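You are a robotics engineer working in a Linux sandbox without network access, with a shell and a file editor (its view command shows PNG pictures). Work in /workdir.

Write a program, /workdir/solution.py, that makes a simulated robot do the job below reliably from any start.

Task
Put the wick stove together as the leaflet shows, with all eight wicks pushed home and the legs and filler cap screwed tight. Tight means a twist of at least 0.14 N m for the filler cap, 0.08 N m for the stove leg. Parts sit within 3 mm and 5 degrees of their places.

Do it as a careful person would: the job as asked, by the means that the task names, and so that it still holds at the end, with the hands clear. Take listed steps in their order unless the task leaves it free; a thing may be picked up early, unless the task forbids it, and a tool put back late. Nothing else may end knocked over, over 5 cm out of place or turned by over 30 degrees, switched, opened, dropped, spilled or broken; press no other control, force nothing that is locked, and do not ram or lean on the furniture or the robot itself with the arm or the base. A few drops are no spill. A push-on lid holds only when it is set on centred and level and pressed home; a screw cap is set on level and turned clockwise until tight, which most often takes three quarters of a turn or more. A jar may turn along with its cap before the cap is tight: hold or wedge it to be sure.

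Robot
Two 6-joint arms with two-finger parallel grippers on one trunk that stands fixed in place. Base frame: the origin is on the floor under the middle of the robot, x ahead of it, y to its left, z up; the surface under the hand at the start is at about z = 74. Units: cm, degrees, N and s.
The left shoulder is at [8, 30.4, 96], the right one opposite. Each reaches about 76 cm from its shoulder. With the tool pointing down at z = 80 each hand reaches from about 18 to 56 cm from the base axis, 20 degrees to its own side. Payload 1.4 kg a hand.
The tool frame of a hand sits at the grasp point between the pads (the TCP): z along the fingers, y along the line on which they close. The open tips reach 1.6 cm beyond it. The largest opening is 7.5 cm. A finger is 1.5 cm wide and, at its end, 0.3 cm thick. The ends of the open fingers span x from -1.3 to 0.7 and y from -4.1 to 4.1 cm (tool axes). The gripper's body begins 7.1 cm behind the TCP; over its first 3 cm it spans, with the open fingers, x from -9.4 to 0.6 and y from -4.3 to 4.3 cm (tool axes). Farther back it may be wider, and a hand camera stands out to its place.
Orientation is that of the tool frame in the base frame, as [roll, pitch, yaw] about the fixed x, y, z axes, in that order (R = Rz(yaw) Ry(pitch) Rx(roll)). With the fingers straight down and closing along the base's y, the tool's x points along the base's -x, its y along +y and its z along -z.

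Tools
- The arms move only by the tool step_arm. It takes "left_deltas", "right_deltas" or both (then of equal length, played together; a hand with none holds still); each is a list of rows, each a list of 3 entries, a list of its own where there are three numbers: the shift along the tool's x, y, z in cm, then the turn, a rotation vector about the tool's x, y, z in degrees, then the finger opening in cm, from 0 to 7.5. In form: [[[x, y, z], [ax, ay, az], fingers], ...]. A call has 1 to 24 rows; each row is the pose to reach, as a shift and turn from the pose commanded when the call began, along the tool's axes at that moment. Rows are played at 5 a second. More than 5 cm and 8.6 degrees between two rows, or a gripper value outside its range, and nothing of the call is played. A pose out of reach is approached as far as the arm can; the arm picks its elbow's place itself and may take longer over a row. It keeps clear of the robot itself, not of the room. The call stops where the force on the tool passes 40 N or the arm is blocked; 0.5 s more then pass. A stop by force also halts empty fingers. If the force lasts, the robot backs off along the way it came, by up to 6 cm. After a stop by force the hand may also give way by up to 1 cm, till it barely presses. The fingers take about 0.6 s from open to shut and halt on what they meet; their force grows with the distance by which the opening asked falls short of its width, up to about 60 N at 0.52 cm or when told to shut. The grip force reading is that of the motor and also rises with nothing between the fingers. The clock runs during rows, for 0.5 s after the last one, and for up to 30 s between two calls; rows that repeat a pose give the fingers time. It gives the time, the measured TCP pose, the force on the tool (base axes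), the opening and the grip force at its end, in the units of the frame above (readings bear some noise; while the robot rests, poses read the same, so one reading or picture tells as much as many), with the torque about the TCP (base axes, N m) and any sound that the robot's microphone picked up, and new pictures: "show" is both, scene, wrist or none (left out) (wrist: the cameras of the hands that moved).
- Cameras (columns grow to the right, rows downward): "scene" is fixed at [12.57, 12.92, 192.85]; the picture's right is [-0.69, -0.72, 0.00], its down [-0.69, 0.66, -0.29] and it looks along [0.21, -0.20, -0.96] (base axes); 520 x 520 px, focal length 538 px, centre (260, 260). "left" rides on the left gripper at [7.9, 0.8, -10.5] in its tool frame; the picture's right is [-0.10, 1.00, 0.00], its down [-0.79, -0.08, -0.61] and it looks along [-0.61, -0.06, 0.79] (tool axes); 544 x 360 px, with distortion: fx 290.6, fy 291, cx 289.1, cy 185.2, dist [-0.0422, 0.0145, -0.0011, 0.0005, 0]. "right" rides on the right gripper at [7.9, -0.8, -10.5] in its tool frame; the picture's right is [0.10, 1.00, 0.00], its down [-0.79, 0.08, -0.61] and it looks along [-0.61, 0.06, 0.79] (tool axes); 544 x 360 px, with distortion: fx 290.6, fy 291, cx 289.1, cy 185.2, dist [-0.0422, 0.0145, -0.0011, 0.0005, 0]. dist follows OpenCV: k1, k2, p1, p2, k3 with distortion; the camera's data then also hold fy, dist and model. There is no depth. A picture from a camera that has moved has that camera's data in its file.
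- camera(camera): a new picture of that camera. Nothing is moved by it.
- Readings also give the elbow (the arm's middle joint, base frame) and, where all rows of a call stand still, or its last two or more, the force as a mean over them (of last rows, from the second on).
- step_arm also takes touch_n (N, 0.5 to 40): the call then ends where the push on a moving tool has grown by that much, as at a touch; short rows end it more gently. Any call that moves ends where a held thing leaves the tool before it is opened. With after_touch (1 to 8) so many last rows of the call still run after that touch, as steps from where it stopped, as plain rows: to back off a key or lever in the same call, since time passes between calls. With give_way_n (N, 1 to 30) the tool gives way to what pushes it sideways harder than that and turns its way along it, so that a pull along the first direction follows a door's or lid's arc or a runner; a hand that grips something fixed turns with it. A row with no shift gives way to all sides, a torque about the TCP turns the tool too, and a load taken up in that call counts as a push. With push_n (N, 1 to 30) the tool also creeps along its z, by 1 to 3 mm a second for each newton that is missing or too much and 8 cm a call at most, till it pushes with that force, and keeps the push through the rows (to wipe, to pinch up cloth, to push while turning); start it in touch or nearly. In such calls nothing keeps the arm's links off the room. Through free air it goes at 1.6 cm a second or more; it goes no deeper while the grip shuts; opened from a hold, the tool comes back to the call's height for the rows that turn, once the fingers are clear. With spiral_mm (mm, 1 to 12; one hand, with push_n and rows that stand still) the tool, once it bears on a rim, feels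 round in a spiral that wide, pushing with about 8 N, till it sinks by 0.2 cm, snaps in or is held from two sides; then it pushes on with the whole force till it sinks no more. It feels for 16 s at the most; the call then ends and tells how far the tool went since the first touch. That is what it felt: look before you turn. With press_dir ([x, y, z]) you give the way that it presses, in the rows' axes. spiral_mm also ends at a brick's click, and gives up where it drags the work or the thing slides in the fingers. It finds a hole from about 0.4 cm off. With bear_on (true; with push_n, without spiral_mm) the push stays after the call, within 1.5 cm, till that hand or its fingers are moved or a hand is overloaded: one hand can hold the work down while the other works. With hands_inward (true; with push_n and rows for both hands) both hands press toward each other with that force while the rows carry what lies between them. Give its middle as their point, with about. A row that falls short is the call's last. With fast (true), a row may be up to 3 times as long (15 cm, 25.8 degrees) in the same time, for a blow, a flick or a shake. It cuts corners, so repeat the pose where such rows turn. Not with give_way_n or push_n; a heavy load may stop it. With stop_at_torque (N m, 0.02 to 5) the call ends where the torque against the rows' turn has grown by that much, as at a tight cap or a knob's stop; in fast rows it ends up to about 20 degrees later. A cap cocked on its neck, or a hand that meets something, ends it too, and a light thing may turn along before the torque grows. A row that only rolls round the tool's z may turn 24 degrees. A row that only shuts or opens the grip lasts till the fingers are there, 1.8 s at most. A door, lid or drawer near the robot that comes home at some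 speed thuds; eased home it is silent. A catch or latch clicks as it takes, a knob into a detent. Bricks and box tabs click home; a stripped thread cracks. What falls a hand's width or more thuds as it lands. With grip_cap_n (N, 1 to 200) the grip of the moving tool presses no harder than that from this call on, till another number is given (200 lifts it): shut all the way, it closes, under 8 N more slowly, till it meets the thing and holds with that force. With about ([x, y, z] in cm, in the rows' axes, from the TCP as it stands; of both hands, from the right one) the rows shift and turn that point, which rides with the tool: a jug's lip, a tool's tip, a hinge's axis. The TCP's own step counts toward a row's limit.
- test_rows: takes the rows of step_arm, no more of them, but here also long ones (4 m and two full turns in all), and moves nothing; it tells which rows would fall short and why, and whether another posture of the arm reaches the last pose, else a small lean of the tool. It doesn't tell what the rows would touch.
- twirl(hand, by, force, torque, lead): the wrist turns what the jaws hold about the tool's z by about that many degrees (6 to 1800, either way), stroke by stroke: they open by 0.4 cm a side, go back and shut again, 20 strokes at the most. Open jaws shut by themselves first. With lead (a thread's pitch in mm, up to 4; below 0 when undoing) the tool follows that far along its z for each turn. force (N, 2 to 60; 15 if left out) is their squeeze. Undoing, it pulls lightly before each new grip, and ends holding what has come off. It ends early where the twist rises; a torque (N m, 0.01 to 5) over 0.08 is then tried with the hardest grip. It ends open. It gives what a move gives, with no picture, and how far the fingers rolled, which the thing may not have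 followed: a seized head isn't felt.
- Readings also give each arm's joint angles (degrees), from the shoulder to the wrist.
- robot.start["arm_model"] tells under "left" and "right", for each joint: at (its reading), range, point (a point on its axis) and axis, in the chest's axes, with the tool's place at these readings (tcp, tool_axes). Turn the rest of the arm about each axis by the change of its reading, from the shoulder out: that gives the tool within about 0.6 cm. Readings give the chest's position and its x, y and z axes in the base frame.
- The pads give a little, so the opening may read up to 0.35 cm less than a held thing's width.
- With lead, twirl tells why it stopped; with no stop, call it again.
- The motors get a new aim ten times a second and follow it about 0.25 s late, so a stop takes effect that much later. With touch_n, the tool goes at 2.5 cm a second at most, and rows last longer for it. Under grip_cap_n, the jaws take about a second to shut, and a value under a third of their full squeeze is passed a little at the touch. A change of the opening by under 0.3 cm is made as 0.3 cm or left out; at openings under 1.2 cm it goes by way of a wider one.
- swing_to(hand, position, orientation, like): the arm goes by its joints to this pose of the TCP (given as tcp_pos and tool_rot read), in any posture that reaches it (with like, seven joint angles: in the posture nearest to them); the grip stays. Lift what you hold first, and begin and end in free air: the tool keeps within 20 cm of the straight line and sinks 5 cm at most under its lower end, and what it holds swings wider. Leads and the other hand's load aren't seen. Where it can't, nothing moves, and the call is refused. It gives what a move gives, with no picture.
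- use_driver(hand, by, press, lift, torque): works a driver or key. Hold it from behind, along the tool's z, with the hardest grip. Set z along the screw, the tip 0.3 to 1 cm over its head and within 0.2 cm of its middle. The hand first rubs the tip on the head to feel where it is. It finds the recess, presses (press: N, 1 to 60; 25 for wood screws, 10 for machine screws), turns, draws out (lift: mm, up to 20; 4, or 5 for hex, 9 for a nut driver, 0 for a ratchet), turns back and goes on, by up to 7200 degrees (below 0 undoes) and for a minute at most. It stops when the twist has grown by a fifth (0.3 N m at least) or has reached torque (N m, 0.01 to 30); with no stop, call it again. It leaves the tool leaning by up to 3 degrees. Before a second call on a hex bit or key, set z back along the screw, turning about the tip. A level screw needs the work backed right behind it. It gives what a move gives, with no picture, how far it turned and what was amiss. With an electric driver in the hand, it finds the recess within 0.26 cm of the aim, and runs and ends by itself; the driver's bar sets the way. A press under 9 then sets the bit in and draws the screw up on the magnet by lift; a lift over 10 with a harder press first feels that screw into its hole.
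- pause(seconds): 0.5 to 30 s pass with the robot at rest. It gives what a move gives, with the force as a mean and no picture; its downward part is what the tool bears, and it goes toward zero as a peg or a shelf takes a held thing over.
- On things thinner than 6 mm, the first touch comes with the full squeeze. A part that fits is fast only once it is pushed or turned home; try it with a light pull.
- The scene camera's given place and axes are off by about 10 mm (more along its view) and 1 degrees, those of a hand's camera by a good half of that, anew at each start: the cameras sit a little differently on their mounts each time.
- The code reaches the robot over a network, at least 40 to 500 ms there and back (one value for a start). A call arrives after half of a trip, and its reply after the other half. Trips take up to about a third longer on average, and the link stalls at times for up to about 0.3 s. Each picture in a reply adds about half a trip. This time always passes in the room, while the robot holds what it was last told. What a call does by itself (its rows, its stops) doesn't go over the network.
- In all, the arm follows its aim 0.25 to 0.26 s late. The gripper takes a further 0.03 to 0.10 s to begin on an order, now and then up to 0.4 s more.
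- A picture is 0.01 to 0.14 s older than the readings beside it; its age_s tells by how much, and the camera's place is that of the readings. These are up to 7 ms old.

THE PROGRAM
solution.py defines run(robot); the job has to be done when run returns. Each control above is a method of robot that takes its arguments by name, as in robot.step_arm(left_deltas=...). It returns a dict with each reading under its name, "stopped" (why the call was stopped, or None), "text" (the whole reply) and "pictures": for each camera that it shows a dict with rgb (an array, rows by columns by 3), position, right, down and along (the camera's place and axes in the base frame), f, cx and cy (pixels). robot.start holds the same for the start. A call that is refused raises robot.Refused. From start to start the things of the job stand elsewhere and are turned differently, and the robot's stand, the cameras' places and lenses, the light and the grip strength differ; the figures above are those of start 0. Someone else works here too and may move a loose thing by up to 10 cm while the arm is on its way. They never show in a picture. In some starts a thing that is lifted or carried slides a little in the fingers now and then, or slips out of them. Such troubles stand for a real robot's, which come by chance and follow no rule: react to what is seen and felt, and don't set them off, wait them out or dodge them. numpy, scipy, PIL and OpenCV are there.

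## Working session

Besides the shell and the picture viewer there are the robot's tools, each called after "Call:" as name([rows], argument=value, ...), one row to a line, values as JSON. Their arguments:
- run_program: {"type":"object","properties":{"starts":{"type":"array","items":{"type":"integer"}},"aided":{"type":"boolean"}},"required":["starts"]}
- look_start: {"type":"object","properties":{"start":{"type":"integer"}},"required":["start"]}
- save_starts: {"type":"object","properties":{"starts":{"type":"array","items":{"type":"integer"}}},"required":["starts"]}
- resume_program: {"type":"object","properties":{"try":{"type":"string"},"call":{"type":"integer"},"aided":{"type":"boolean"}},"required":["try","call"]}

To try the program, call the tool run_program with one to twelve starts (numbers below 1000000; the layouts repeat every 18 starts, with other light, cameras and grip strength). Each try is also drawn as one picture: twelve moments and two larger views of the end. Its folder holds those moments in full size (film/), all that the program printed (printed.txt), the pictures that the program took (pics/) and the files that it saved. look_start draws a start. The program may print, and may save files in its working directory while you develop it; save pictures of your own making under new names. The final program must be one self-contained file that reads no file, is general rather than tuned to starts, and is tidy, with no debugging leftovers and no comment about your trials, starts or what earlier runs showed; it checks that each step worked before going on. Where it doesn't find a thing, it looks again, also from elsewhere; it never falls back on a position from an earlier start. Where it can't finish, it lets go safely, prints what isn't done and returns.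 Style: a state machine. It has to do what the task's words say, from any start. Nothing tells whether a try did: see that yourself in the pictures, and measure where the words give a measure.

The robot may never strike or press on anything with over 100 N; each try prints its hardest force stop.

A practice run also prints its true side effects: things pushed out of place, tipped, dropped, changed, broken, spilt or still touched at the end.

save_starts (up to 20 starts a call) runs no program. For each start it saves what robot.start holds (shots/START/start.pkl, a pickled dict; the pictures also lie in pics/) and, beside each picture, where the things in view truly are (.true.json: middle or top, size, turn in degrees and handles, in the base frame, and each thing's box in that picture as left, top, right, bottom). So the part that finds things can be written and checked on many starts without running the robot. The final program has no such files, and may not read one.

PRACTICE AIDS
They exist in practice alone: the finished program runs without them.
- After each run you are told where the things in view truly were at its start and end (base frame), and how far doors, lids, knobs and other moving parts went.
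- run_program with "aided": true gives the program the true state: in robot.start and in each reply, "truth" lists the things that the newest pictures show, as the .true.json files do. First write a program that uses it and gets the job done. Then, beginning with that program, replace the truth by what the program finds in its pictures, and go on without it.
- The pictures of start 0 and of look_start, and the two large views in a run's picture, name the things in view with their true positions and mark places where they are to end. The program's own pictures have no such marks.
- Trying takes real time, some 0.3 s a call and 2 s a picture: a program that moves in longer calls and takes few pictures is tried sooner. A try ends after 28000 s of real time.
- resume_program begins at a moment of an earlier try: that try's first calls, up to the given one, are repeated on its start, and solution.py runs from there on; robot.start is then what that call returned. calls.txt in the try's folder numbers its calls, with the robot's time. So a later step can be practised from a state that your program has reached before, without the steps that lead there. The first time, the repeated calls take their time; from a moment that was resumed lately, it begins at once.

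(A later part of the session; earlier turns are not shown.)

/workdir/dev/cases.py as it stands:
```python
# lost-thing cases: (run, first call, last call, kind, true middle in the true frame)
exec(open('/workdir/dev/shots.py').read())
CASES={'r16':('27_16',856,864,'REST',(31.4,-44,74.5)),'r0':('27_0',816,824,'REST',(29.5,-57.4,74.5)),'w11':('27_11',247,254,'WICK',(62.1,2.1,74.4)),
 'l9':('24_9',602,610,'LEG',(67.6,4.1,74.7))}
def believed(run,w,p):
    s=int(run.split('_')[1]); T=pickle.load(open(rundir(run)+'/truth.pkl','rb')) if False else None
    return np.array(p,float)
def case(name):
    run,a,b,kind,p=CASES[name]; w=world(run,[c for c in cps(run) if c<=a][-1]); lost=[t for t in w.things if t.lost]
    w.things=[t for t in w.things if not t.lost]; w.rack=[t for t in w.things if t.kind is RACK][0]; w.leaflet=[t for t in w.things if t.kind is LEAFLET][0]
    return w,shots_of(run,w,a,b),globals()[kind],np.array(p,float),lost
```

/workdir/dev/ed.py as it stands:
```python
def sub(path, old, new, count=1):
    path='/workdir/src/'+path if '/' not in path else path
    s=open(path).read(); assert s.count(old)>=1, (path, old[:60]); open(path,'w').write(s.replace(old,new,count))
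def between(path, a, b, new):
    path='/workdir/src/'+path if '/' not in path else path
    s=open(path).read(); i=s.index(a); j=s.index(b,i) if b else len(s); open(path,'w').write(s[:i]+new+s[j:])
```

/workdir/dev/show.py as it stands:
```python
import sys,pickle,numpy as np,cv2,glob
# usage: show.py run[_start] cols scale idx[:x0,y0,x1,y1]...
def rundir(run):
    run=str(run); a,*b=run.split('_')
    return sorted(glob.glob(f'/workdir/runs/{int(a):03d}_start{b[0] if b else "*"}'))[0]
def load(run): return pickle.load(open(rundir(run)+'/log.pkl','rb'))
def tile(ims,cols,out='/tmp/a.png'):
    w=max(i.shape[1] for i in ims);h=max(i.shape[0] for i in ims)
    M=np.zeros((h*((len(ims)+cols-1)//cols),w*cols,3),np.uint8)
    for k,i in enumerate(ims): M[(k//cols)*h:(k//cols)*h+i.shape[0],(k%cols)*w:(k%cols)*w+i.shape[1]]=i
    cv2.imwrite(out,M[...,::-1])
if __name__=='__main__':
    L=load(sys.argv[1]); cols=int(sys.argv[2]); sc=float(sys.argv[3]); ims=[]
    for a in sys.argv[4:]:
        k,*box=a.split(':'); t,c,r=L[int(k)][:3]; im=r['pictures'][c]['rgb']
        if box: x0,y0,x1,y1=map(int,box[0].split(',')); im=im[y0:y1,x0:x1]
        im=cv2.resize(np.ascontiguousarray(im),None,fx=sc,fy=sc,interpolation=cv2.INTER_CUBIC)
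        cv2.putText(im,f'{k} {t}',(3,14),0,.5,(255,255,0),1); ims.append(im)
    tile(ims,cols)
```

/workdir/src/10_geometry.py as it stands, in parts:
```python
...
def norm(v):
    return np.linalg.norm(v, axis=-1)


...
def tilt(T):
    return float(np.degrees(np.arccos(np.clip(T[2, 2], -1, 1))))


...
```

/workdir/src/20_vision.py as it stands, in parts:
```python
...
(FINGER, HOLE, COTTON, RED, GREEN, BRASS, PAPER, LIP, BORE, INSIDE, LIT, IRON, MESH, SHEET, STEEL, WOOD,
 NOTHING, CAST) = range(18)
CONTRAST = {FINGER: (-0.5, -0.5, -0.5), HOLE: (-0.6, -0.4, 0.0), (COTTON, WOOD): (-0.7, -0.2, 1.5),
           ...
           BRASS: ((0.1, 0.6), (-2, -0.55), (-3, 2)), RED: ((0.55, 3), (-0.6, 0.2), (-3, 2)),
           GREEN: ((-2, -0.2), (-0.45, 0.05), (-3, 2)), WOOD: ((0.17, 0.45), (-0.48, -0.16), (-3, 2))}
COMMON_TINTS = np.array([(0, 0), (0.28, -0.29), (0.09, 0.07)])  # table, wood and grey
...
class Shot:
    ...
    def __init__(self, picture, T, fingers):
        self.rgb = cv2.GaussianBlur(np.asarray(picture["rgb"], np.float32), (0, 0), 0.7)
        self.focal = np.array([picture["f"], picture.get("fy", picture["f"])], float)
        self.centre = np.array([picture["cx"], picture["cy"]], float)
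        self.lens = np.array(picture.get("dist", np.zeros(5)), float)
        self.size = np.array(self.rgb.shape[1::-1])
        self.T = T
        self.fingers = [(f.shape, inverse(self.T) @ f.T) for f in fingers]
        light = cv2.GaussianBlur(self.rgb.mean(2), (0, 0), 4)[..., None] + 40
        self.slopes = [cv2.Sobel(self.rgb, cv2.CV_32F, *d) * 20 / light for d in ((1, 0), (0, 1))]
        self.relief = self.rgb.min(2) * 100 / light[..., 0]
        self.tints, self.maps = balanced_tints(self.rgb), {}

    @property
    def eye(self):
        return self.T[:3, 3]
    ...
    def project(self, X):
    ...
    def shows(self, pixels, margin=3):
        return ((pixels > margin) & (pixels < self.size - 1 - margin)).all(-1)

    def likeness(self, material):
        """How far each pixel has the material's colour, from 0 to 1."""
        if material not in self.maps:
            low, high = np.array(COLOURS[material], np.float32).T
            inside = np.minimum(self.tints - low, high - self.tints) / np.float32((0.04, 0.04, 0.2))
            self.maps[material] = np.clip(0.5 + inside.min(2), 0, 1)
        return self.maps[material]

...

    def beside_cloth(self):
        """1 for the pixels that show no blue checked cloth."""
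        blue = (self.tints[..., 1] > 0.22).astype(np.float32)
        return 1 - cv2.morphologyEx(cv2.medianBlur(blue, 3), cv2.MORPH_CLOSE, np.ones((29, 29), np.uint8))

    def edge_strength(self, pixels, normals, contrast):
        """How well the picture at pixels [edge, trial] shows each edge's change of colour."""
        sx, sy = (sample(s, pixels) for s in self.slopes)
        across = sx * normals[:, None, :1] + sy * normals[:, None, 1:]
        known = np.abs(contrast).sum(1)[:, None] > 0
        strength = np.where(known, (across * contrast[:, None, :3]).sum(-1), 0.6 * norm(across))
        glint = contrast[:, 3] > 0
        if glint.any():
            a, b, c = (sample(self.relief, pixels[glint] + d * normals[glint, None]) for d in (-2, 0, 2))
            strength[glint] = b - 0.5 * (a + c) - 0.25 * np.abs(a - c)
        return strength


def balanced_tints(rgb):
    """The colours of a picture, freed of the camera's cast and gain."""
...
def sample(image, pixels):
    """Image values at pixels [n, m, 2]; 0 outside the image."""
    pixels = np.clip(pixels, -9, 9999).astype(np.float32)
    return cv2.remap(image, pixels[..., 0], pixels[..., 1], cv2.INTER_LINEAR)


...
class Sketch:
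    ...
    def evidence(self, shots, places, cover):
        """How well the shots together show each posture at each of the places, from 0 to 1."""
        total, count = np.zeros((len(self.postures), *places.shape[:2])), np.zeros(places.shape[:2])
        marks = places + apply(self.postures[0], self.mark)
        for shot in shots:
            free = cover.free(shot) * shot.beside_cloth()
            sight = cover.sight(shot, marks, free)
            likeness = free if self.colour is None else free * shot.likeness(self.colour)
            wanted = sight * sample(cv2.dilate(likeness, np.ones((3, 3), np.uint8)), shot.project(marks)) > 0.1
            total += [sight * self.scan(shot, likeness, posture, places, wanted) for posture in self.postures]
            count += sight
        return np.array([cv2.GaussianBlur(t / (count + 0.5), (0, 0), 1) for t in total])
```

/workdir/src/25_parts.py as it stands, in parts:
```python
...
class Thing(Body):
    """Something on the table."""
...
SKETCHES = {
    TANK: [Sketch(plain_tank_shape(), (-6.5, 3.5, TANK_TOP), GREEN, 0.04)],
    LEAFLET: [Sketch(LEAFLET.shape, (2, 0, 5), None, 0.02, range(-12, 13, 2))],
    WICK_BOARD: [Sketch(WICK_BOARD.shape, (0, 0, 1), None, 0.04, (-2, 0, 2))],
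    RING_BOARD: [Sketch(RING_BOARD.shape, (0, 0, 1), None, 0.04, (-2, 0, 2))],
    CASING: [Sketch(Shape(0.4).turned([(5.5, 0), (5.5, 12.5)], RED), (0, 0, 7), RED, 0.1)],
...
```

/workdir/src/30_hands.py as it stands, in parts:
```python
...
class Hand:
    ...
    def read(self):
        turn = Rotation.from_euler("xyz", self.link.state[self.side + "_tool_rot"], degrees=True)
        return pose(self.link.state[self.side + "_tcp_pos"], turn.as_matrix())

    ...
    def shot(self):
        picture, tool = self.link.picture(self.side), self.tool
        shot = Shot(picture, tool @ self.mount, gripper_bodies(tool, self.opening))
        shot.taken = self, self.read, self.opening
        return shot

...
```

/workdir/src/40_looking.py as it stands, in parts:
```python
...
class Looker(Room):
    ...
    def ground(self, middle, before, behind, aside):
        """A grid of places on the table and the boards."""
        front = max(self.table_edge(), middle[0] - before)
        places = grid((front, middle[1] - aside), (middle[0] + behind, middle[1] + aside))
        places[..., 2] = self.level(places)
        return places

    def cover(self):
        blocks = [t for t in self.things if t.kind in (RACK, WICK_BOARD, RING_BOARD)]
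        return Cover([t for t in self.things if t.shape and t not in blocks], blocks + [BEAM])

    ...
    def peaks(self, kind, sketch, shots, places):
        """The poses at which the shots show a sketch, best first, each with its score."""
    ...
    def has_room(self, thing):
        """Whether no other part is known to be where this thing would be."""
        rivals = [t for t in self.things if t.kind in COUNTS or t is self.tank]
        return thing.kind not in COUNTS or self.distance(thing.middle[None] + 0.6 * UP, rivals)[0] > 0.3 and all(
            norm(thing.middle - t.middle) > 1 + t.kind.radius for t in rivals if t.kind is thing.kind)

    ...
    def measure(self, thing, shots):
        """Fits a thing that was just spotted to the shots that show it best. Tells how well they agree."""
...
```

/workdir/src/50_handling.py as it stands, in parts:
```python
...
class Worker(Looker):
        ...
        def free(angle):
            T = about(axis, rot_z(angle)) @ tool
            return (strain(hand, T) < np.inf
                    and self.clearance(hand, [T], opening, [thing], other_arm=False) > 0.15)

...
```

```bash
cd /workdir && cat src/30_hands.py src/35_room.py
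```

```text
# ---------------------------------------------------------------------------------------------
# The hands
# ---------------------------------------------------------------------------------------------


class Trouble(Exception):
    """A step did not work out."""


class Link:
    """The robot, and the newest of its readings."""

    def __init__(self, robot):
        self.robot, self.state = robot, dict(robot.start)

    def call(self, control, **arguments):
        try:
            reply = getattr(self.robot, control)(**arguments)
        except self.robot.Refused as refusal:
            raise Trouble(f"{control} was refused: {refusal}") from refusal
        self.state.update(reply)
        return reply

    def picture(self, camera):
        return self.call("camera", camera=camera)["pictures"][camera]


WRIST_GIVE = 0.026  # degrees by which a wrist joint yields for each N cm

# An arm's errors: six joint offsets, the sag of three joints, and the tool's shift and turn.
USUAL_ERRORS = np.array([0, 0, 0, 0, 0, 0, 0.3, 0.15, 0.35, 0.1, 0, -0.2, 0, 0, 0], float)
ERROR_SPREAD = np.array([1, 1.2, 0.9, 2, 1.6, 1.6, 0.7, 0.25, 0.25, 0.15, 0.12, 0.15, 0.3, 0.3, 0.3])


def true_pose(side, read, errors):
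    """Where the tool is when it reads as given."""
    q = backward(side, read)[0]
    out = norm((np.vstack([arm_points(side, q), read[:3, 3]]) - arm_root(side))[:, :2])
    hand = 0.6 * out[3] + 0.4 * out[4]
    levers = np.array([(out[1] + out[2] + 2 * hand) / 100 - 1,
                       (0.3 * out[2] + 0.7 * hand - out[1]) / 25 - 1, (hand - out[2]) / 10])
    bent = q + errors[:6] + np.r_[0, errors[6:9] * levers, 0, 0]
    return forward(side, bent) @ inverse(forward(side, q)) @ read @ pose(errors[9:12], from_rotvec(errors[12:]))


TRUNK = Solid([(6, y, 0, 7.2, 80, 99.6) for y in (-30, 30)], [((-15, -43.8, 81.8), (17.2, 43.8, 85.7))])
BEAM = Thing(Kind("beam", Shape().box(*TRUNK.boxes[0], FINGER), TRUNK), pose((0.3, 0, 0.3)))
HAND_CORNERS = np.array([(6.9, 0, -11.8, 2.3), (-4.4, 0, -16.6, 3.6), (0, 0, 0, 3.2)]
                        + [(x, y, -5.7, 1.7) for x in (-1.0, -7.7) for y in (-4.2, 4.2)])


def trunk_gap(T):
    """How far a hand at this pose is from where the robot guards its own trunk."""
    if T[0, 3] > 40:
        return 9.0
    return (TRUNK.distance(apply(T, HAND_CORNERS[:, :3])) - HAND_CORNERS[:, 3]).min()


def line(A, B, step=1.0, turn=4.0):
    """Poses along the straight way from A to B, without A."""
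    distance, angle = gap(A, B)
    count = int(max(1, np.ceil(distance / step), np.ceil(angle / turn)))
    return [between(A, B, k / count) for k in range(1, count + 1)]


class Hand:
    """One arm with its gripper and camera. It is steered by true poses, not by readings."""

    def __init__(self, link, side):
        self.link, self.side = link, side
        self.errors = USUAL_ERRORS.copy()
        self.mount = inverse(self.read) @ stated_camera(link.state["pictures"][side])
        self.aim, self.asked = self.read, WIDEST
        self.load, self.held_width = None, 0.0
        self.hold, self.sure_hold = None, None  # the load's pose in the tool: as last seen, and since it last slid

    @property
    def read(self):
        turn = Rotation.from_euler("xyz", self.link.state[self.side + "_tool_rot"], degrees=True)
        return pose(self.link.state[self.side + "_tcp_pos"], turn.as_matrix())

    @property
    def tool(self):
        return true_pose(self.side, self.read, self.errors)

    @property
    def opening(self):
        return self.link.state[self.side + "_opening"]

    @property
    def force(self):
        return np.array(self.link.state[self.side + "_force"])

    def reading_for(self, T):
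        read = T
        for _ in range(2):
            read = T @ inverse(true_pose(self.side, read, self.errors)) @ read
        return read

    def joints_for(self, T):
        read = self.reading_for(T)
        q, leeway = backward(self.side, read)
        return q, min(leeway, 4 * trunk_gap(read))

    def pose_for(self, q):
        return true_pose(self.side, forward(self.side, q), self.errors)

    def braced(self, T):
        """The pose to aim at so that the soft wrist holds the tool at T against the present push."""
        q = backward(self.side, T)[0]
        there = forward(self.side, q)
        levers = np.degrees([(forward(self.side, q + step) - there)[2, 3] for step in np.eye(6)[3:]])
        give = WRIST_GIVE * np.clip(self.force[2], 0, 20) * np.r_[0, 0, 0, levers]
        return forward(self.side, q - give) @ inverse(there) @ T

    def shot(self):
        picture, tool = self.link.picture(self.side), self.tool
        shot = Shot(picture, tool @ self.mount, gripper_bodies(tool, self.opening))
        shot.taken = self, self.read, self.opening
        return shot

    def send(self, aims, **options):
        rows = []
        for aim in aims:
            delta = inverse(self.aim) @ aim
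            rows.append([delta[:3, 3].tolist(), to_rotvec(delta).tolist(), float(min(self.asked, WIDEST))])
        reply = self.link.call("step_arm", **{self.side + "_deltas": rows}, **options)
        self.aim = self.read if reply["stopped"] else aims[-1]
        if self.load:
            self.load.T = self.tool @ self.hold
        return reply["stopped"]

    def follow(self, path, step=4.0, turn=8.0, rest=0, **options):
        """Runs through the poses, at most a step and a turn in a row. Tells why it stopped."""
        fine = [self.aim]
        for T in path:
            fine += line(fine[-1], self.reading_for(T), step / 4, turn / 4)
        aims = [self.aim]
        for here, ahead in zip(fine[1:], fine[2:]):
            distance, angle = gap(aims[-1], ahead)
            if distance > step or angle > turn:
                aims.append(here)
        aims = aims[1:] + [fine[-1]] * (1 + rest)
        for first in range(0, len(aims), 24):
            stopped = self.send(aims[first:first + 24], **options)
            if stopped:
                return stopped
        return None

    def settle(self, T, size=0.25, step=2.0):
        """Shakes the joints' friction off with a level wiggle that dies away on the pose."""
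        aim, way = self.reading_for(T), polar(size, bearing(self.side, T[:3, 3]) + 40)
        approach = line(self.aim, aim, step)[:-1]
        return self.send(approach + [shifted(aim, share * way) for share in (1, -0.8, 0.55, -0.3, 0.1, 0)])

    def glide(self, path, step=4.0, within=0.3):
        """Runs through free air and comes to rest on the last pose."""
        stopped = self.follow(path, step, rest=1)
        for attempt in range(3):
            self.check_load()
            distance, angle = gap(self.tool, path[-1])
            if not stopped and distance < within and angle < 6 * within:
                return
            if attempt or distance > 1:
                self.aim = self.read
            if stopped or distance > 3 or angle > 8:
                raise Trouble(f"the {self.side} arm was held up")
            stopped = self.settle(path[-1])

    def grip(self, opening, **options):
        self.asked = float(np.clip(opening, 0, WIDEST))
        self.send([self.aim], **options)
        return self.opening

    def check_load(self):
        if self.load and self.opening < 0.5 * self.held_width:
            thing, self.load = self.load, None
            thing.lost = True
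            raise Trouble(f"the {thing.kind.name} slipped out of the fingers")

    def find_mount(self, shots):
        """Finds how the camera sits on the gripper, from the open fingers in its pictures."""
        views = [shot.from_pose(self.mount, ()) for shot in shots]
        *fingers, palm = gripper_bodies(np.eye(4), WIDEST)
        outcome = match(views, fingers, [0.45, 0.45, 0.45, 0.4, 0.4, 0.4], 0.8, 8, pose(self.mount[:3, 3]),
                        others=[palm], jump=24, reaches=(10, 6, 4, 3, 2, 2))
        if outcome.good(0.6):
            self.mount = inverse(outcome.motion) @ self.mount
        return outcome.good(0.6)


def reposed(shot):
    """A shot, with its camera placed by what is now known of the arm."""
    hand, read, opening = shot.taken
    tool = true_pose(hand.side, read, hand.errors)
    return shot.from_pose(tool @ hand.mount, gripper_bodies(tool, opening))


def calibrate(hands, sightings, tank):
    """Finds the arms' errors and the tank's pose from (hand, reading, tank in its camera)."""
    def unpack(x):
        errors = dict(zip(hands, USUAL_ERRORS + x[3:].reshape(2, -1) * ERROR_SPREAD))
        return tank @ pose((x[0], x[1], 0), rot_z(x[2])), errors

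    def misfit(x):
        T, errors = unpack(x)
        parts = [x[:3] / (3, 3, 6), x[3:]]
        for hand, read, seen in sightings:
            off = inverse(raised(T, 8)) @ true_pose(hand.side, read, errors[hand]) @ hand.mount @ seen
            parts += [apply(off, 8 * UP) / 0.15, to_rotvec(off) / 0.3]
        return np.concatenate(parts)

    start = np.zeros(3 + 2 * len(USUAL_ERRORS))
    T, errors = unpack(least_squares(misfit, start, loss="soft_l1", f_scale=2, max_nfev=12, ftol=1e-3).x)
    for hand in hands:
        hand.errors = errors[hand]
    return T
# ---------------------------------------------------------------------------------------------
# Keeping clear of things
# ---------------------------------------------------------------------------------------------

BERTH = 1.5
JOINT_WEIGHTS = np.array([1, 1, 1, 0.6, 0.4, 0.3])  # roughly how many cm a degree moves the hand


def beads(a, b, radius, count, last_radius=None):
    """A row of balls (x, y, z, radius)."""
    return np.linspace([*a, radius], [*b, radius if last_radius is None else last_radius], count)


def finger_balls():
    """Balls that fill the finger on the side of +y, with its pad at y = 0."""
    balls = []
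    for z, back, thick in [(1.45, -0.75, 0.3), (1.0, -1.2, 0.38), (0.4, -1.75, 0.5), (-0.3, -2.35, 0.62),
                           (-1.1, -3.1, 0.75), (-2.1, -4.0, 1.15), (-3.3, -5.1, 1.65), (-4.9, -7.6, 2.3)]:
        r = thick / 2
        balls.append(beads((0.55 - r, r, z), (back + r, r, z), r, int(min(5, (0.55 - back) / thick))))
    return np.vstack(balls)


FINGER_BALLS = finger_balls()
PALM_BALLS = np.vstack(
    [beads((x, -3.8, -7.6), (x, 3.8, -7.6), 1.7, 5) for x in (-0.6, -3.1, -5.6, -8.0)]
    + [beads((-4.4, 0, -10), (-4.4, 0, -16.6), 3.5, 4, 4.0), beads((0, 0, -12), (7, 0, -11.6), 1.0, 5),
       beads((8.5, -0.7, -11.3), (8.5, 0.7, -11.3), 2.0, 2)])


def arm_balls(side, tool, opening):
    """Balls that fill the fingers, the hand and the forearm, in that order."""
    finger = FINGER_BALLS + (0, opening / 2, 0, 0)
    balls = np.vstack([finger, finger * (1, -1, 1, 1), PALM_BALLS])
    balls[:, :3] = apply(tool, balls[:, :3])
    q = backward(side, tool)[0]
    _, elbow, knuckle, wrist = arm_points(side, q)
    motor = wrist + 6.5 * rot_z(MIRROR[side] * q[0]) @ rot_y(q[1] + q[2] + q[3] - 180)[:, 0]
    return np.vstack([balls, beads(wrist, motor, 4.0, 3), beads(knuckle, elbow, 4.8, 7)])


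def joint_path(stops):
    """Joint angles in small steps, straight from each of the stops to the next."""
    return [q for a, b in zip(stops, stops[1:])
            for q in np.linspace(a, b, 2 + int(np.abs((b - a) * JOINT_WEIGHTS).max()))]


class Room:
    """All that stands on the table, as far as it is known, and the two hands."""

    def __init__(self, hands):
        self.hands, self.things = hands, []
        self.chance = np.random.default_rng(0)

    def other(self, hand):
        return next(h for h in self.hands if h is not hand)

    def standing(self, without=()):
        held = [h.load for h in self.hands]
        return [t for t in self.things if t not in held and t not in without]

    def distance(self, points, things, limit=5.0):
        """From each of the points to the nearest of the things or the table, up to a limit."""
        least = np.minimum(points[:, 2] - TABLE, limit)
        for thing in things:
            near = np.flatnonzero(norm(points - thing.place) < thing.kind.solid.extent + limit)
            if len(near):
                distances = thing.kind.solid.distance(apply(inverse(thing.T), points[near]))
                least[near] = np.minimum(least[near], distances)
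        return least

    def clearance(self, hand, tools, opening, without=(), load=None, other_arm=True, snug=False):
        """The least gap round an arm at the tool poses; load holds points carried by the tool.

        The hand and forearm need a wider berth than the fingers, unless the fit may be snug.
        """
        balls = np.stack([arm_balls(hand.side, T, opening) for T in tools])
        balls[:, 2 * len(FINGER_BALLS):, 3] += -0.4 if snug else 0.6
        if load is not None:
            carried = np.stack([np.c_[apply(T, load), np.zeros(len(load))] for T in tools])
            balls = np.concatenate([carried, balls], 1)
        points, radii = balls[..., :3].reshape(-1, 3), balls[..., 3].ravel()
        least = (self.distance(points, self.standing(without), 9.0) - radii).min()
        least = min(least, *(trunk_gap(T) for T in tools))
        if other_arm:
            other = self.other(hand)
            least = min(least, arms_apart(balls, arm_balls(other.side, other.tool, other.opening)) - 2.0)
        return least

    def route(self, hand, goal, patience=0):
        """Tool poses that lead through free air to the goal, or None. With patience, narrow ways are tried too."""
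        load = None if hand.load is None else apply(hand.hold, hand.load.kind.hull)
        opening, ends = max(hand.opening, hand.asked), [hand.tool, goal]
        tight = [self.clearance(hand, [T], opening, load=load) for T in ends]
        floor = min(TABLE + 12, *(T[2, 3] - 1 for T in ends))

        def free(stops, share=1.0):
            for q in joint_path(stops)[::2]:
                T = hand.pose_for(q)
                need = min([BERTH] + [c - 0.15 + 0.2 * gap(T, E)[0] for c, E in zip(tight, ends)])
                if T[2, 3] < floor or self.clearance(hand, [T], opening, load=load) < min(need, share * need):
                    return False
            return True

        for vias in self.detours(hand, *ends):
            stops, leeways = zip(*[hand.joints_for(T) for T in [ends[0], *vias, goal]])
            if min(leeways[1:-1], default=9) > 1 and free(stops):
                break
        else:
            stops = self.explore(stops[0], stops[-1], lambda a, b: free([a, b], 0.6), patience)
        return stops and [hand.pose_for(q) for q in joint_path(stops)[:-1]] + [goal]

    @staticmethod
    def detours(hand, start, goal):
        """Ways over the top, from the plainest on: each a list of poses to pass through."""
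        def lifted(T, height, inward):
            for extra in range(0, 20, 3):
                back = polar(-inward - extra, bearing(hand.side, T[:3, 3]), max(0, height - T[2, 3]))
                if backward(hand.side, shifted(T, back))[1] > 6:
                    break
            return shifted(T, back)

        yield []
        lowest, highest = sorted([start[2, 3], goal[2, 3]])
        for inward in (0, 8):
            for height in np.arange(lowest + 3, max(highest, 108) + 4, 4):
                yield [lifted(start, height, inward), lifted(goal, height, inward)]

    def explore(self, start, goal, free, patience):
        """Grows trees of free moves from two sets of joint angles till they meet. Gives the way, or None."""
        low = np.maximum(np.minimum(start, goal) - 35, JOINT_LOW + 5)
        high = np.minimum(np.maximum(start, goal) + 35, JOINT_HIGH - 5)
        trees = [[[start]], [[goal]]]

        def nearest(tree, q):
            return min(tree, key=lambda branch: norm((branch[-1] - q) * JOINT_WEIGHTS))

        for turn in range(patience):
            aim = self.chance.uniform(low, high)
            branch = nearest(trees[turn % 2], aim)
            q = branch[-1] + (aim - branch[-1]) * self.chance.uniform(0.1, 0.6)
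            if free(branch[-1], q):
                trees[turn % 2].append(branch + [q])
                first, last = (nearest(tree, q) for tree in trees)
                if free(first[-1], last[-1]):
                    stops, ahead = [start], first[1:] + last[::-1]
                    while ahead:
                        k = next(k for k in reversed(range(len(ahead))) if k == 0 or free(stops[-1], ahead[k]))
                        stops, ahead = stops + [ahead[k]], ahead[k + 1:]
                    return stops
        return None

    def travel(self, hand, goal, within=0.3, path=None):
        path = path or self.route(hand, goal, 1200)
        if path is None:
            raise Trouble(f"the {hand.side} hand has no free way")
        hand.glide(path, 3.0 if hand.load else 4.0, within)


def arms_apart(A, B):
    A, B = A.reshape(-1, 4), B.reshape(-1, 4)
    A, B = A[A[:, 3] > 0.3], B[B[:, 3] > 0.3]
    return (cdist(A[:, :3], B[:, :3]) - A[:, 3:] - B[:, 3]).min()
```

```bash
cd /workdir && cat dev/x4.py dev/hooks.py dev/cp.py dev/sum.sh dev/build.py
```

```text
# full run with checkpoints and truth notes; RESUME='path' continues from a checkpoint; UNTIL=n stops after n seats
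TRUE={'filler cap':'filler cap','wick':'cotton wick','narrow sleeve':'narrow pierced sleeve','flame spreader':'flame spreader','wide sleeve':'wide pierced sleeve','casing':'burner casing','leg':'stove leg','top ring':'top ring','pan rest':'pan rest'}
def true_offset(w):
    L=w.hands[0].link.state.get('truth',[]); tank=[t for t in L if t['name']=='stove tank']
    if not tank or not w.seat: return ''
    F=pose((*tank[0]['centre'][:2],74),rot_z(tank[0]['yaw']+90)); want=w.seat.T[:3,3]+w.seat.kind.height/2*UP
    P=[(apply(inverse(F),t['centre'])-want,t.get('tilt')) for t in L if t['name']==TRUE[w.seat.kind.name]]
    return min(P,key=lambda p:norm(p[0])) if P else ''
def _state(name):
    f=getattr(Assembly,name)
    def g(self):
        if name=='choose':
            checkpoint(self,f'{len(self.seats)-len(self.open_seats())} done')
            if len(self.seats)-len(self.open_seats())>=globals().get('UNTIL',99): return None
        else: note('--',name,self.seat.kind.name if self.seat else '',true_offset(self) if name in('fasten','press','release','recover') else '')
        try: r=f(self)
        except Trouble as e: note('!! TROUBLE',e); checkpoint(self,'trouble',True); raise
        except Exception: note('!! TROUBLE EXC',traceback.format_exc()); raise
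        if name=='inspect': note('   TRUE',true_offset(self))
        if name=='start':
            for t in self.things:
                if t.kind is not WICK: note('THING',t.kind.name,t.middle,round(tilt(t.T)),round(heading(t.T[:3,0])))
        return r
    g.__name__=name; setattr(Assembly,name,g)
for n in [n for n,f in vars(Assembly).items() if callable(f) and f.__code__.co_argcount==1 and n not in('open_seats','sits_right','divert')]: _state(n)
_plan=Worker.plan
def _p(self,*a,**k):
    t=time.time(); p=_plan(self,*a,**k); note('   PLAN',p.thing.kind.name,p.thing.place,'%.0fs'%(time.time()-t),p.hand.side,p.grip.tag,p.grip.width,round(p.price,1),'' if p.direct else p.goal[:3,3]); return p
Worker.plan=_p
_bring=Worker.pose_to_bring
def _b(self,*a):
    r=_bring(self,*a); note('   OFF',np.array(r[1])); return r
Worker.pose_to_bring=_b
_offset=offset
def offset(*a):
    r=_offset(*a)
    if sys._getframe(1).f_code.co_name=='sits_right': note('   INSPECT',np.array(r))
    return r
_screw=Worker.screw
def _s(self,*a):
    r=_screw(self,*a); note('   SCREWED',round(r)); return r
Worker.screw=_s
_push=Worker.push_home
def _ph(*a):
    r=_push(*a); note('   PUSHED',round(r,2)); return r
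Worker.push_home=staticmethod(_ph)
_steer=Worker.steer
def _st(self,*a):
    note('   PECK'); return _steer(self,*a)
Worker.steer=_st
_vant=Looker.vantage
def _v(self,hand,thing,T,change):
    V=_vant(self,hand,thing,T,change)
    if gap(V,T)[0]>.01: note('   VANTAGE',np.array(gap(V,T)).round())
    return V
Looker.vantage=_v
def body(robot):
    link=Link(robot)
    if 'RESUME' in globals():
        w=restore(RESUME,link); fresh=leaflet_seats()
        for a,b in zip(w.seats,fresh): b.thing=a.thing
        w.seats=fresh; w.work(w.choose)
    else:
        w=Assembly(link); w.seats=[x for x in w.seats if x.kind not in globals().get('SKIP',())]; w.work(w.start)
run=dev_run(body)


# ======================= development hooks =======================
import os, io, pickle, time, sys, traceback
np.set_printoptions(precision=2, suppress=True, linewidth=220)
DEV = dict(n=0, log=None, fits=[], t0=time.time(), calls=[], last=None, pics=0)
def note(*a):
    DEV['log'].write(' '.join(str(x) for x in a) + '\n'); DEV['log'].flush()
_call = Link.call
def _logged(self, control, **k):
    DEV['n'] += 1
    r = _call(self, control, **k)
    side = [s for s in ('left', 'right') if s + '_deltas' in k or k.get('hand') == s]
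    if control != 'camera':
        opts = {a: (np.round(b, 2).tolist() if not isinstance(b, (str, bool)) else b) for a, b in k.items() if 'deltas' not in a}
        s = side[0] if side else 'left'
        extra = {a[-25:]: b for a, b in r.items() if not a.startswith(('left', 'right', 'chest')) and a not in ('stopped', 'text', 'clock', 'pictures', 'truth', 'arm_model') and 'so far' not in a}
        rows = k.get(s + '_deltas')
        J = lambda v, d: ','.join(f'{x:.{d}f}' for x in v)
        note(f"#{DEV['n']} t{r['clock']:.0f} {s[0]}", f"{len(rows)}x {norm(np.array(rows[-1][0])):.1f}cm {norm(np.array(rows[-1][1])):.0f}d" if rows else control, *[f'{a[:6]}={b}' for a, b in opts.items() if a not in ('press_dir', 'hand')], '>', J(r[s + '_tcp_pos'], 2), 'F', J(r[s + '_force'], 0), 'Mz', r[s + '_moment'][2], 'o', r[s + '_opening'], ('STOP ' + r['stopped']) if r['stopped'] else '', extra or '')
    else:
        r['pictures'][k['camera']]['call'] = (DEV['n'], k['camera'], DEV['pics']); DEV['pics'] += 1
    DEV['last'] = r
    return r
Link.call = _logged
_shot_init = Shot.__init__
def _init(self, picture, *a, **k):
    _shot_init(self, picture, *a, **k); self.call = picture.get('call', (0, 'x', -1)); self.dir = os.getcwd()
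Shot.__init__ = _init
def _shapes():
    d = {('kind', k.name): k.shape for k in globals().values() if isinstance(k, Kind) and k.shape}
    d.update({('finger', s): f for s, f in FINGER_SHAPES.items()}); d['palm', 0] = PALM
    d.update({('sketch', k.name + str(i)): x.shape for k, L in SKETCHES.items() for i, x in enumerate(L) if x.shape is not k.shape})
    return d
_match = match
def match(shots, bodies, spread, *a, **k):
    names = {id(v): n for n, v in _shapes().items()}
    pack = lambda B: [(names.get(id(b.shape)), b.T.copy()) for b in B]
    before = pack(bodies); t = time.time()
    out = _match(shots, bodies, spread, *a, **k)
    name = (before[0][0] or ('', '?'))[1]
    c = apply(before[0][1], [0, 0, 0])
    note(f"   fit{len(DEV['fits'])} {name} {[s.call[0] for s in shots]} a={out.agreement:.2f} n={out.points} d={','.join('%.2f' % x for x in apply(out.motion, c) - c)} r={','.join('%.1f' % x for x in to_rotvec(out.motion))}")
    DEV['fits'].append(dict(shots=[(s.call, s.T.copy(), [(names[id(f)], T) for f, T in s.fingers]) for s in shots], before=before, after=pack(bodies), spread=spread, a=a, k={**k, 'others': pack(k.get('others', ()))}, agreement=out.agreement))
    return out
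_evidence = Sketch.evidence
def _ev(self, shots, places, hulls):
    t = time.time(); E = _evidence(self, shots, places, hulls); best = E.max(0); out = []
    for k in range(4):
        i = np.unravel_index(best.argmax(), best.shape); out.append(f'{best[i]:.2f}@{places[i][0]:.0f},{places[i][1]:.0f}'); best[norm((places - places[i])[..., :2]) < 3] = 0
    note('   EV', [k.name for k, L in SKETCHES.items() if self in L][0], len(shots), *out, '%.1fs' % (time.time() - t)); return E
Sketch.evidence = _ev
class _P(pickle.Pickler):
    def persistent_id(self, o):
        if isinstance(o, Kind): return ('kind', o.name)
        if isinstance(o, Link): return ('link',)
        if isinstance(o, Shape): return ('shape', [n for n, v in _shapes().items() if v is o][0])
        if isinstance(o, type) and globals().get(o.__name__) is o: return ('class', o.__name__)
    def reducer_override(self, o):
        if globals().get(type(o).__name__) is type(o): return object.__new__, (type(o),), o.__dict__
        return NotImplemented
def checkpoint(obj, label='', quiet=False):
    os.makedirs('cp', exist_ok=True)
    with open(f"cp/{DEV['n']}.pkl", 'wb') as f: _P(f).dump(obj)
    if not quiet: note(f"== checkpoint {DEV['n']} {label} real {time.time() - DEV['t0']:.0f}s cpu {time.process_time():.0f}s")
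def restore(path, link):
    class U(pickle.Unpickler):
        def persistent_load(self, p):
            if p[0] == 'kind': return [k for k in globals().values() if isinstance(k, Kind) and k.name == p[1]][0]
            if p[0] == 'shape': return _shapes()[p[1]]
            return link if p[0] == 'link' else globals()[p[1]]
    DEV['n'] = int(os.path.basename(path)[:-4])
    return U(open(path, 'rb')).load()
def truth(link, name): return [t for t in link.state.get('truth', []) if t['name'] == name]
def dev_run(body):
    def run(robot):
        DEV['log'] = open('log.txt', 'w')
        try: body(robot)
        except Exception:
            note(traceback.format_exc()); print(traceback.format_exc()[-150:])
        finally:
            pickle.dump((DEV['fits'], DEV['pics']), open('fits.pkl', 'wb')); note('real %.0f s' % (time.time() - DEV['t0']))
    return run
# world(run, n): the Assembly at a checkpoint, with a fake link whose readings follow the aims
exec(open('/workdir/dev/refit.py').read())
class FL:
    def __init__(s): s.state={}
def put(hand,T,opening=None):
    st=hand.link.state; st[hand.side+'_tcp_pos']=T[:3,3].tolist(); st[hand.side+'_tool_rot']=Rotation.from_matrix(T[:3,:3]).as_euler('xyz',degrees=True).tolist(); hand.aim=T
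    st[hand.side+'_opening']=(hand.held_width if hand.load else hand.asked) if opening is None else opening; st[hand.side+'_force']=[0,0,0]
def world(run,n):
    link=FL(); SH=shapes()
    class U(pickle.Unpickler):
        def persistent_load(self,p):
            if p[0]=='kind': return [k for k in globals().values() if isinstance(k,Kind) and k.name==p[1]][0]
            if p[0]=='shape': return SH[p[1]]
            return link if p[0]=='link' else globals()[p[1]]
    if n<0: n=sorted(int(f[:-4]) for f in os.listdir(rundir(run)+'/cp'))[-n-1]
    w=U(open(f'{rundir(run)}/cp/{n}.pkl','rb')).load()
    for h in w.hands: put(h,h.aim)
    return w
#!/bin/bash
# sum.sh run(3 digits) [starts] : one line per seat
r=$1; shift; S="$@"; [ -z "$S" ] && S=$(ls -d /workdir/runs/${r}_start* | sed 's/.*start//' | sort -n)
for s in $S; do echo "=== $s"; python3 - /workdir/runs/${r}_start$s/log.txt "${ONLY:-}" <<'PY'
import sys,re
out=[];t='0';t0=0
for l in open(sys.argv[1]):
    l=re.sub(r'\s+',' ',l.replace('array','').strip()); m=re.match(r'#\d+ t(\d+)',l)
    if m:
        t=int(m[1])
        if 'spiral' in l: out.append('spiral')
    elif l.startswith('PLAN'): m=re.match(r'PLAN (.*?) \[(.*?)\] (\d+)s (.)\S+ (\S+) (\S+) (\S+)(.*)',l); out.append(f"{m[1].split()[0]}({','.join('%.0f'%float(x) for x in m[2].split()[:2])}) {m[4]}{m[5]}"+(' via '+m[8] if m[8].strip() else ''))
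    elif l.startswith('INSPECT'): out.append('I'+l[8:].replace('[ ','['))
    elif l.startswith('PECK'): out[-1:]=[out[-1]+'p'] if out and set(out[-1])=={'p'} else out[-1:]+['p']
    elif l.startswith('VANTAGE'): out.append('V')
    elif l.startswith('PUSHED'): out.append('L'+l[7:])
    elif l.startswith('SCREWED'): out.append(l[8:]+'d')
    elif l.startswith('TRUE (('): out.append('T'+re.sub(r'[()\[\] ]','',l[4:]))
    elif l.startswith('!! TROUBLE'): out.append('!'+l[11:].replace('the ','')+'@'+str(t))
    elif l.startswith(('Traceback','real')) or 'Error' in l: out.append(l[:80])
    elif l.startswith('== check'):
        s=' '.join(out)
        if not sys.argv[2] or '!' in s or 'spiral' in s or 'via' in s: print(f"#{l.split()[2]} {t-t0}s",s[:700])
        out=[];t0=t
print('end t',t,' '.join(out)[:900])
PY
done
import sys,glob
# build.py [extra files...] : src/*.py (+ dev/hooks.py + extras) -> solution.py ; KEY=VALUE args are appended
src='\n\n'.join(open(f).read().strip('\n')+'\n' for f in sorted(glob.glob('/workdir/src/*.py')))
files=[a for a in sys.argv[1:] if '=' not in a]
exec(open('/workdir/dev/tag.py').read())
if files: src=tagged(src)+open('/workdir/dev/hooks.py').read()+''.join('\n'+a+'\n' for a in sys.argv[1:] if '=' in a)+''.join('\n'+open('/workdir/dev/'+f).read() for f in files)
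compile(src,'solution.py','exec'); open('/workdir/solution.py','w').write(src); print(len(src.splitlines()),'lines')
```

```bash
cd /workdir && python3 dev/build.py x4.py && cat dev/refit.py | head -60 && cat > /tmp/c1.py <<'E'
exec(open('/workdir/dev/cases.py').read())
import sys
ims=[]
for name in sys.argv[1:]:
    w,shots,kind,p,lost=case(name)
    print(name,len(shots),[t.middle for t in lost])
    for s in shots:
        px=s.project(p); print(s.call,px,norm(p-s.eye))
        if s.shows(px,5):
            x,y=px.astype(int); im=np.pad(s.rgb,((50,50),(50,50),(0,0)))[y:y+100,x:x+100]
            ims.append(cv2.resize(im.astype(np.uint8),None,fx=3,fy=3,interpolation=cv2.INTER_CUBIC))
while len(ims)%4: ims.append(ims[0]*0)
cv2.imwrite('/tmp/a.png',np.vstack([np.hstack(ims[i:i+4]) for i in range(0,len(ims),4)])[...,::-1])
E
python3 /tmp/c1.py r16 r0
```

```text
2569 lines
# helpers: logged(runs, kind, when) -> list of (run, idx); refit(run, idx, **changes)
exec(open('/workdir/dev/fits.py').read().split("if __name__")[0])
import re
_F={}
def F_of(run):
    if run not in _F: _F[run]=fits(run)
    return _F[run]
def logged(nums,kind):
    """(run, idx, state, n-th fit of the kind in that state)"""
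    out=[]
    for num in nums:
        for d in sorted(glob.glob(f'/workdir/runs/{num:03d}_start*')):
            run=f"{num}_{d.split('start')[-1]}"; state='';n=0
            for l in open(d+'/log.txt'):
                if l.startswith('-- '): state=l.split()[1]; n=0
                m=re.match(r'\s+fit(\d+) '+kind+r' \[',l)
                if m: out.append((run,int(m[1]),state,n)); n+=1
    return out
def refit(run,idx,spread=None,**k):
    F=F_of(run)[idx]; shots,b0,b1,oth=unpack(run,F); T0=b0[0].T
    out=match(shots,b0,F['spread'] if spread is None else spread,*F['a'],**{**F['k'],'others':oth,**k})
    return out,shots,b0,oth,T0
def brief(out,T0,z=0):
    c=apply(T0,(0,0,z)); R=T0[:3,:3].T
    return f"a{out.agreement:.2f} n{out.points:<3d} d{','.join('%5.2f'%x for x in R@(apply(out.motion,c)-c))} r{','.join('%4.1f'%x for x in R@to_rotvec(out.motion))}"
def save(ims,cols):
    if os.path.exists('/tmp/a.png'): os.remove('/tmp/a.png')
    tile(ims,cols)
r16 4 [array([ 29.49, -40.12,  78.37])]
(857, 'right', 249) [293.28 122.45] 30.627887679360157
(859, 'right', 250) [220.11 129.59] 29.908758744377426
(861, 'right', 251) [242.08 137.29] 32.56051576178949
(864, 'right', 252) [251.59  74.  ] 34.89484414110092
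r0 5 [array([ 35.09, -45.57,  90.3 ])]
(816, 'right', 239) [260.01  16.55] 34.98002481819536
(818, 'right', 240) [267.61 158.6 ] 36.92141848425403
(820, 'right', 241) [194.65 160.8 ] 36.0451865866031
(822, 'right', 242) [93.49 62.28] 36.614530719552825
(824, 'right', 243) [223.59   4.55] 26.585844900717067
```

View /tmp/a.png

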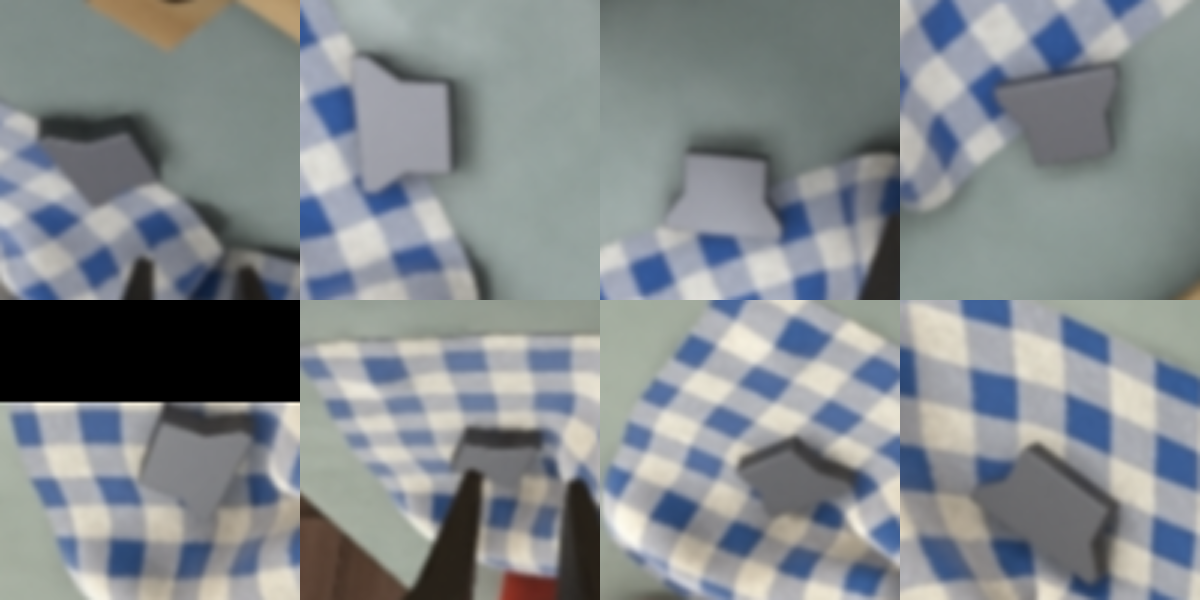

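```bash
cd /workdir && cp -r src bak/src_ctx11a && cat > /tmp/e.py <<'E'
exec(open('/workdir/dev/ed.py').read())
between('20_vision','    def beside_cloth(self):','    def edge_strength','''    def beside_cloth(self, points):
        """1 for those of a grid of points that do not show among the checks of a cloth."""
        disc = cv2.getStructuringElement(cv2.MORPH_ELLIPSE, (9, 9))
        return 1 - cv2.morphologyEx(sample(self.checks, self.project(points)), cv2.MORPH_CLOSE, disc)

''')
sub('20_vision','''        self.tints, self.maps = balanced_tints(self.rgb), {}
''','''        self.tints, self.maps = balanced_tints(self.rgb), {}
        self.checks = cv2.medianBlur(self.likeness(BLUE), 3)
        self.cloth = cv2.dilate(self.checks, np.ones((21, 21), np.uint8))
''')
sub('20_vision','''        known = np.abs(contrast).sum(1)[:, None] > 0
''','''        known = contrast.any(1)[:, None] & (sample(self.cloth, pixels) < 0.5)
''')
sub('20_vision','''            free = cover.free(shot) * shot.beside_cloth()
            sight = cover.sight(shot, marks, free)
''','''            free = cover.free(shot)
            sight = cover.sight(shot, marks, free) * shot.beside_cloth(marks)
''')
sub('20_vision',' NOTHING, CAST) = range(18)',' NOTHING, CAST, BLUE) = range(19)')
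sub('20_vision','''WOOD: ((0.17, 0.45), (-0.48, -0.16), (-3, 2))}''','''WOOD: ((0.17, 0.45), (-0.48, -0.16), (-3, 2)),
           BLUE: ((-2, 0.0), (0.3, 3), (-3, 2))}''')
E
cat dev/ed.py; python3 /tmp/e.py; head -30 dev/fits.py
cat > /tmp/c2.py <<'E'
exec(open('/workdir/dev/cases.py').read())
import sys
for name in sys.argv[1:]:
    w,shots,kind,p,lost=case(name)
    places=w.ground(lost[0].middle,14,14,14)
    for sk in SKETCHES[kind]:
        for score,T in itertools.islice(w.peaks(kind,sk,shots,places),6):
            t=Thing(kind,T); m=w.measure(t,shots); print(name,SKETCHES[kind].index(sk),'EV %.2f m %.2f = %.2f'%(score,m,score*m),t.middle,round(tilt(t.T)),'TRUE' if norm((t.middle-p)[:2])<2.5 else '',w.has_room(t))
E
python3 /tmp/c2.py r16 r0 w11 l9
```

```text
def sub(path, old, new, count=1):
    path='/workdir/src/'+path if '/' not in path else path
    s=open(path).read(); assert s.count(old)>=1, (path, old[:60]); open(path,'w').write(s.replace(old,new,count))
def between(path, a, b, new):
    path='/workdir/src/'+path if '/' not in path else path
    s=open(path).read(); i=s.index(a); j=s.index(b,i) if b else len(s); open(path,'w').write(s[:i]+new+s[j:])
# fits.py run cols scale WxH idx... : draws logged fits -> /tmp/a.png
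exec(open('/workdir/dev/lib.py').read())
from show import rundir
def shapes():
    d={('kind',k.name):k.shape for k in globals().values() if isinstance(k,Kind) and k.shape}
    d.update({('finger',s):f for s,f in FINGER_SHAPES.items()}); d['palm',0]=PALM
    d.update({('sketch',k.name+str(i)):x.shape for k,L in SKETCHES.items() for i,x in enumerate(L) if x.shape is not k.shape}); return d
def picture(run,call):
    F=sorted(glob.glob(rundir(run)+'/pics/*.png'),key=lambda f:int(os.path.basename(f).split('_')[0])); f=F[call[2]-NP[run]][:-4]
    p=json.load(open(f+'.json')); p['rgb']=cv2.imread(f+'.png')[...,::-1]; return p
def unpack(run,F):
    SH=shapes(); B=lambda L:[Body(SH[n],T.copy()) for n,T in L if n in SH]; shots=[]
    for call,T,fing in F['shots']:
        s=Shot(picture(run,call),T,()); s.fingers=[(SH[n],t) for n,t in fing]; s.call=call; shots.append(s)
    return shots,B(F['before']),B(F['after']),B(F['k']['others'])
NP={}
def fits(run):
    F,NP[run]=pickle.load(open(rundir(run)+'/fits.pkl','rb')); return F
if __name__=='__main__':
    run=sys.argv[1]; FS=fits(run); ims=[]; box=tuple(map(int,sys.argv[4].split('x')))
    for a in sys.argv[5:]:
        F=FS[int(a.rstrip('b'))]; shots,b0,b1,oth=unpack(run,F)
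        for s in shots: ims.append(draw(s,b0 if a[-1]=='b' else b1,oth,sc=float(sys.argv[3]),box=box,gamma=.8,label=f"{a} #{s.call[0]} {F['agreement']:.2f}"))
    tile(ims,int(sys.argv[2]))
r16 0 EV 0.28 m 0.36 = 0.10 [ 35.24 -47.2   75.47] 12  True
r16 0 EV 0.26 m 0.32 = 0.08 [ 29.12 -43.68  75.53] 0 TRUE True
r16 0 EV 0.25 m 0.31 = 0.08 [ 32.82 -47.35  73.6 ] 11  False
r16 0 EV 0.24 m 0.30 = 0.07 [ 41.2  -47.82  75.52] 0  True
r16 0 EV 0.24 m 0.30 = 0.07 [ 24.13 -46.18  75.3 ] 6  True
r16 0 EV 0.23 m 0.33 = 0.08 [ 37.79 -46.04  75.52] 0  True
r16 1 EV 0.40 m 0.43 = 0.17 [ 29.94 -44.61  75.03] 89 TRUE True
r16 1 EV 0.28 m 0.34 = 0.10 [ 36.65 -47.6   74.43] 90  True
r16 1 EV 0.24 m 0.29 = 0.07 [ 41.73 -47.59  74.42] 90  True
r0 0 EV 0.30 m 0.46 = 0.14 [ 28.46 -50.89  75.51] 1  True
r0 0 EV 0.27 m 0.43 = 0.12 [ 32.18 -53.64  75.52] 0  True
r0 0 EV 0.25 m 0.31 = 0.08 [ 34.67 -50.75  75.54] 0  True
r0 0 EV 0.24 m 0.31 = 0.08 [ 44.5  -51.44  75.12] 16  True
r0 0 EV 0.22 m 0.31 = 0.07 [ 43.14 -58.64  75.49] 0  True
r0 0 EV 0.22 m 0.43 = 0.09 [ 32.43 -51.13  75.39] 8  True
r0 1 EV 0.36 m 0.57 = 0.21 [ 31.27 -57.85  74.45] 90 TRUE True
r0 1 EV 0.28 m 0.34 = 0.10 [ 43.93 -50.67  74.42] 90  True
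r0 1 EV 0.25 m 0.32 = 0.08 [ 38.54 -51.42  74.42] 90  True
w11 0 EV 0.65 m 0.85 = 0.55 [62.35  0.14 74.41] 90 TRUE True
w11 0 EV 0.55 m 0.63 = 0.34 [62.34 -2.56 74.41] 90  True
w11 0 EV 0.54 m 0.72 = 0.39 [62.35  1.88 74.4 ] 90 TRUE True
w11 0 EV 0.41 m 0.58 = 0.24 [62.31 -5.49 74.42] 90  True
w11 0 EV 0.39 m 0.61 = 0.24 [62.33  4.2  74.42] 90 TRUE True
w11 0 EV 0.23 m 0.46 = 0.10 [62.1  -8.06 74.41] 90  True
l9 0 EV 0.35 m 0.23 = 0.08 [43.4   6.33 81.01] 0  True
l9 0 EV 0.34 m 0.13 = 0.04 [ 49.49 -11.33  80.99] 0  True
l9 0 EV 0.33 m 0.34 = 0.11 [54.72  3.69 81.  ] 0  True
l9 0 EV 0.32 m 0.16 = 0.05 [61.99 -6.82 80.98] 0  True
l9 0 EV 0.32 m 0.23 = 0.07 [53.12  9.79 81.01] 0  True
l9 0 EV 0.31 m 0.15 = 0.05 [ 61.76 -13.58  80.99] 0  True
l9 1 EV 0.65 m 0.31 = 0.20 [ 68.5  -10.26  74.8 ] 90  True
l9 1 EV 0.64 m 0.30 = 0.19 [ 68.8  -13.5   74.81] 90  True
l9 1 EV 0.53 m 0.59 = 0.31 [65.58  3.99 75.56] 92 TRUE True
l9 1 EV 0.53 m 0.38 = 0.20 [ 68.89 -15.74  74.81] 90  True
l9 1 EV 0.52 m 0.44 = 0.23 [68.69 -3.02 74.81] 90  True
l9 1 EV 0.51 m 0.52 = 0.26 [65.82  5.71 75.12] 89 TRUE TrueTraceback (most recent call last):
  File "/tmp/e.py", line 2, in <module>
    between('20_vision','    def beside_cloth(self):','    def edge_strength','''    def beside_cloth(self, points):
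    ~~~~~~~^^^^^^^^^^^^^^^^^^^^^^^^^^^^^^^^^^^^^^^^^^^^^^^^^^^^^^^^^^^^^^^^^^^^^^^^^^^^^^^^^^^^^^^^^^^^^^^^^^^^^^^^^
            """1 for those of a grid of points that do not show among the checks of a cloth."""
            ^^^^^^^^^^^^^^^^^^^^^^^^^^^^^^^^^^^^^^^^^^^^^^^^^^^^^^^^^^^^^^^^^^^^^^^^^^^^^^^^^^^
    ...<2 lines>...
    
    
    ''')
    ^^^^
  File "<string>", line 6, in between
FileNotFoundError: [Errno 2] No such file or directory: '/workdir/src/20_vision'
```

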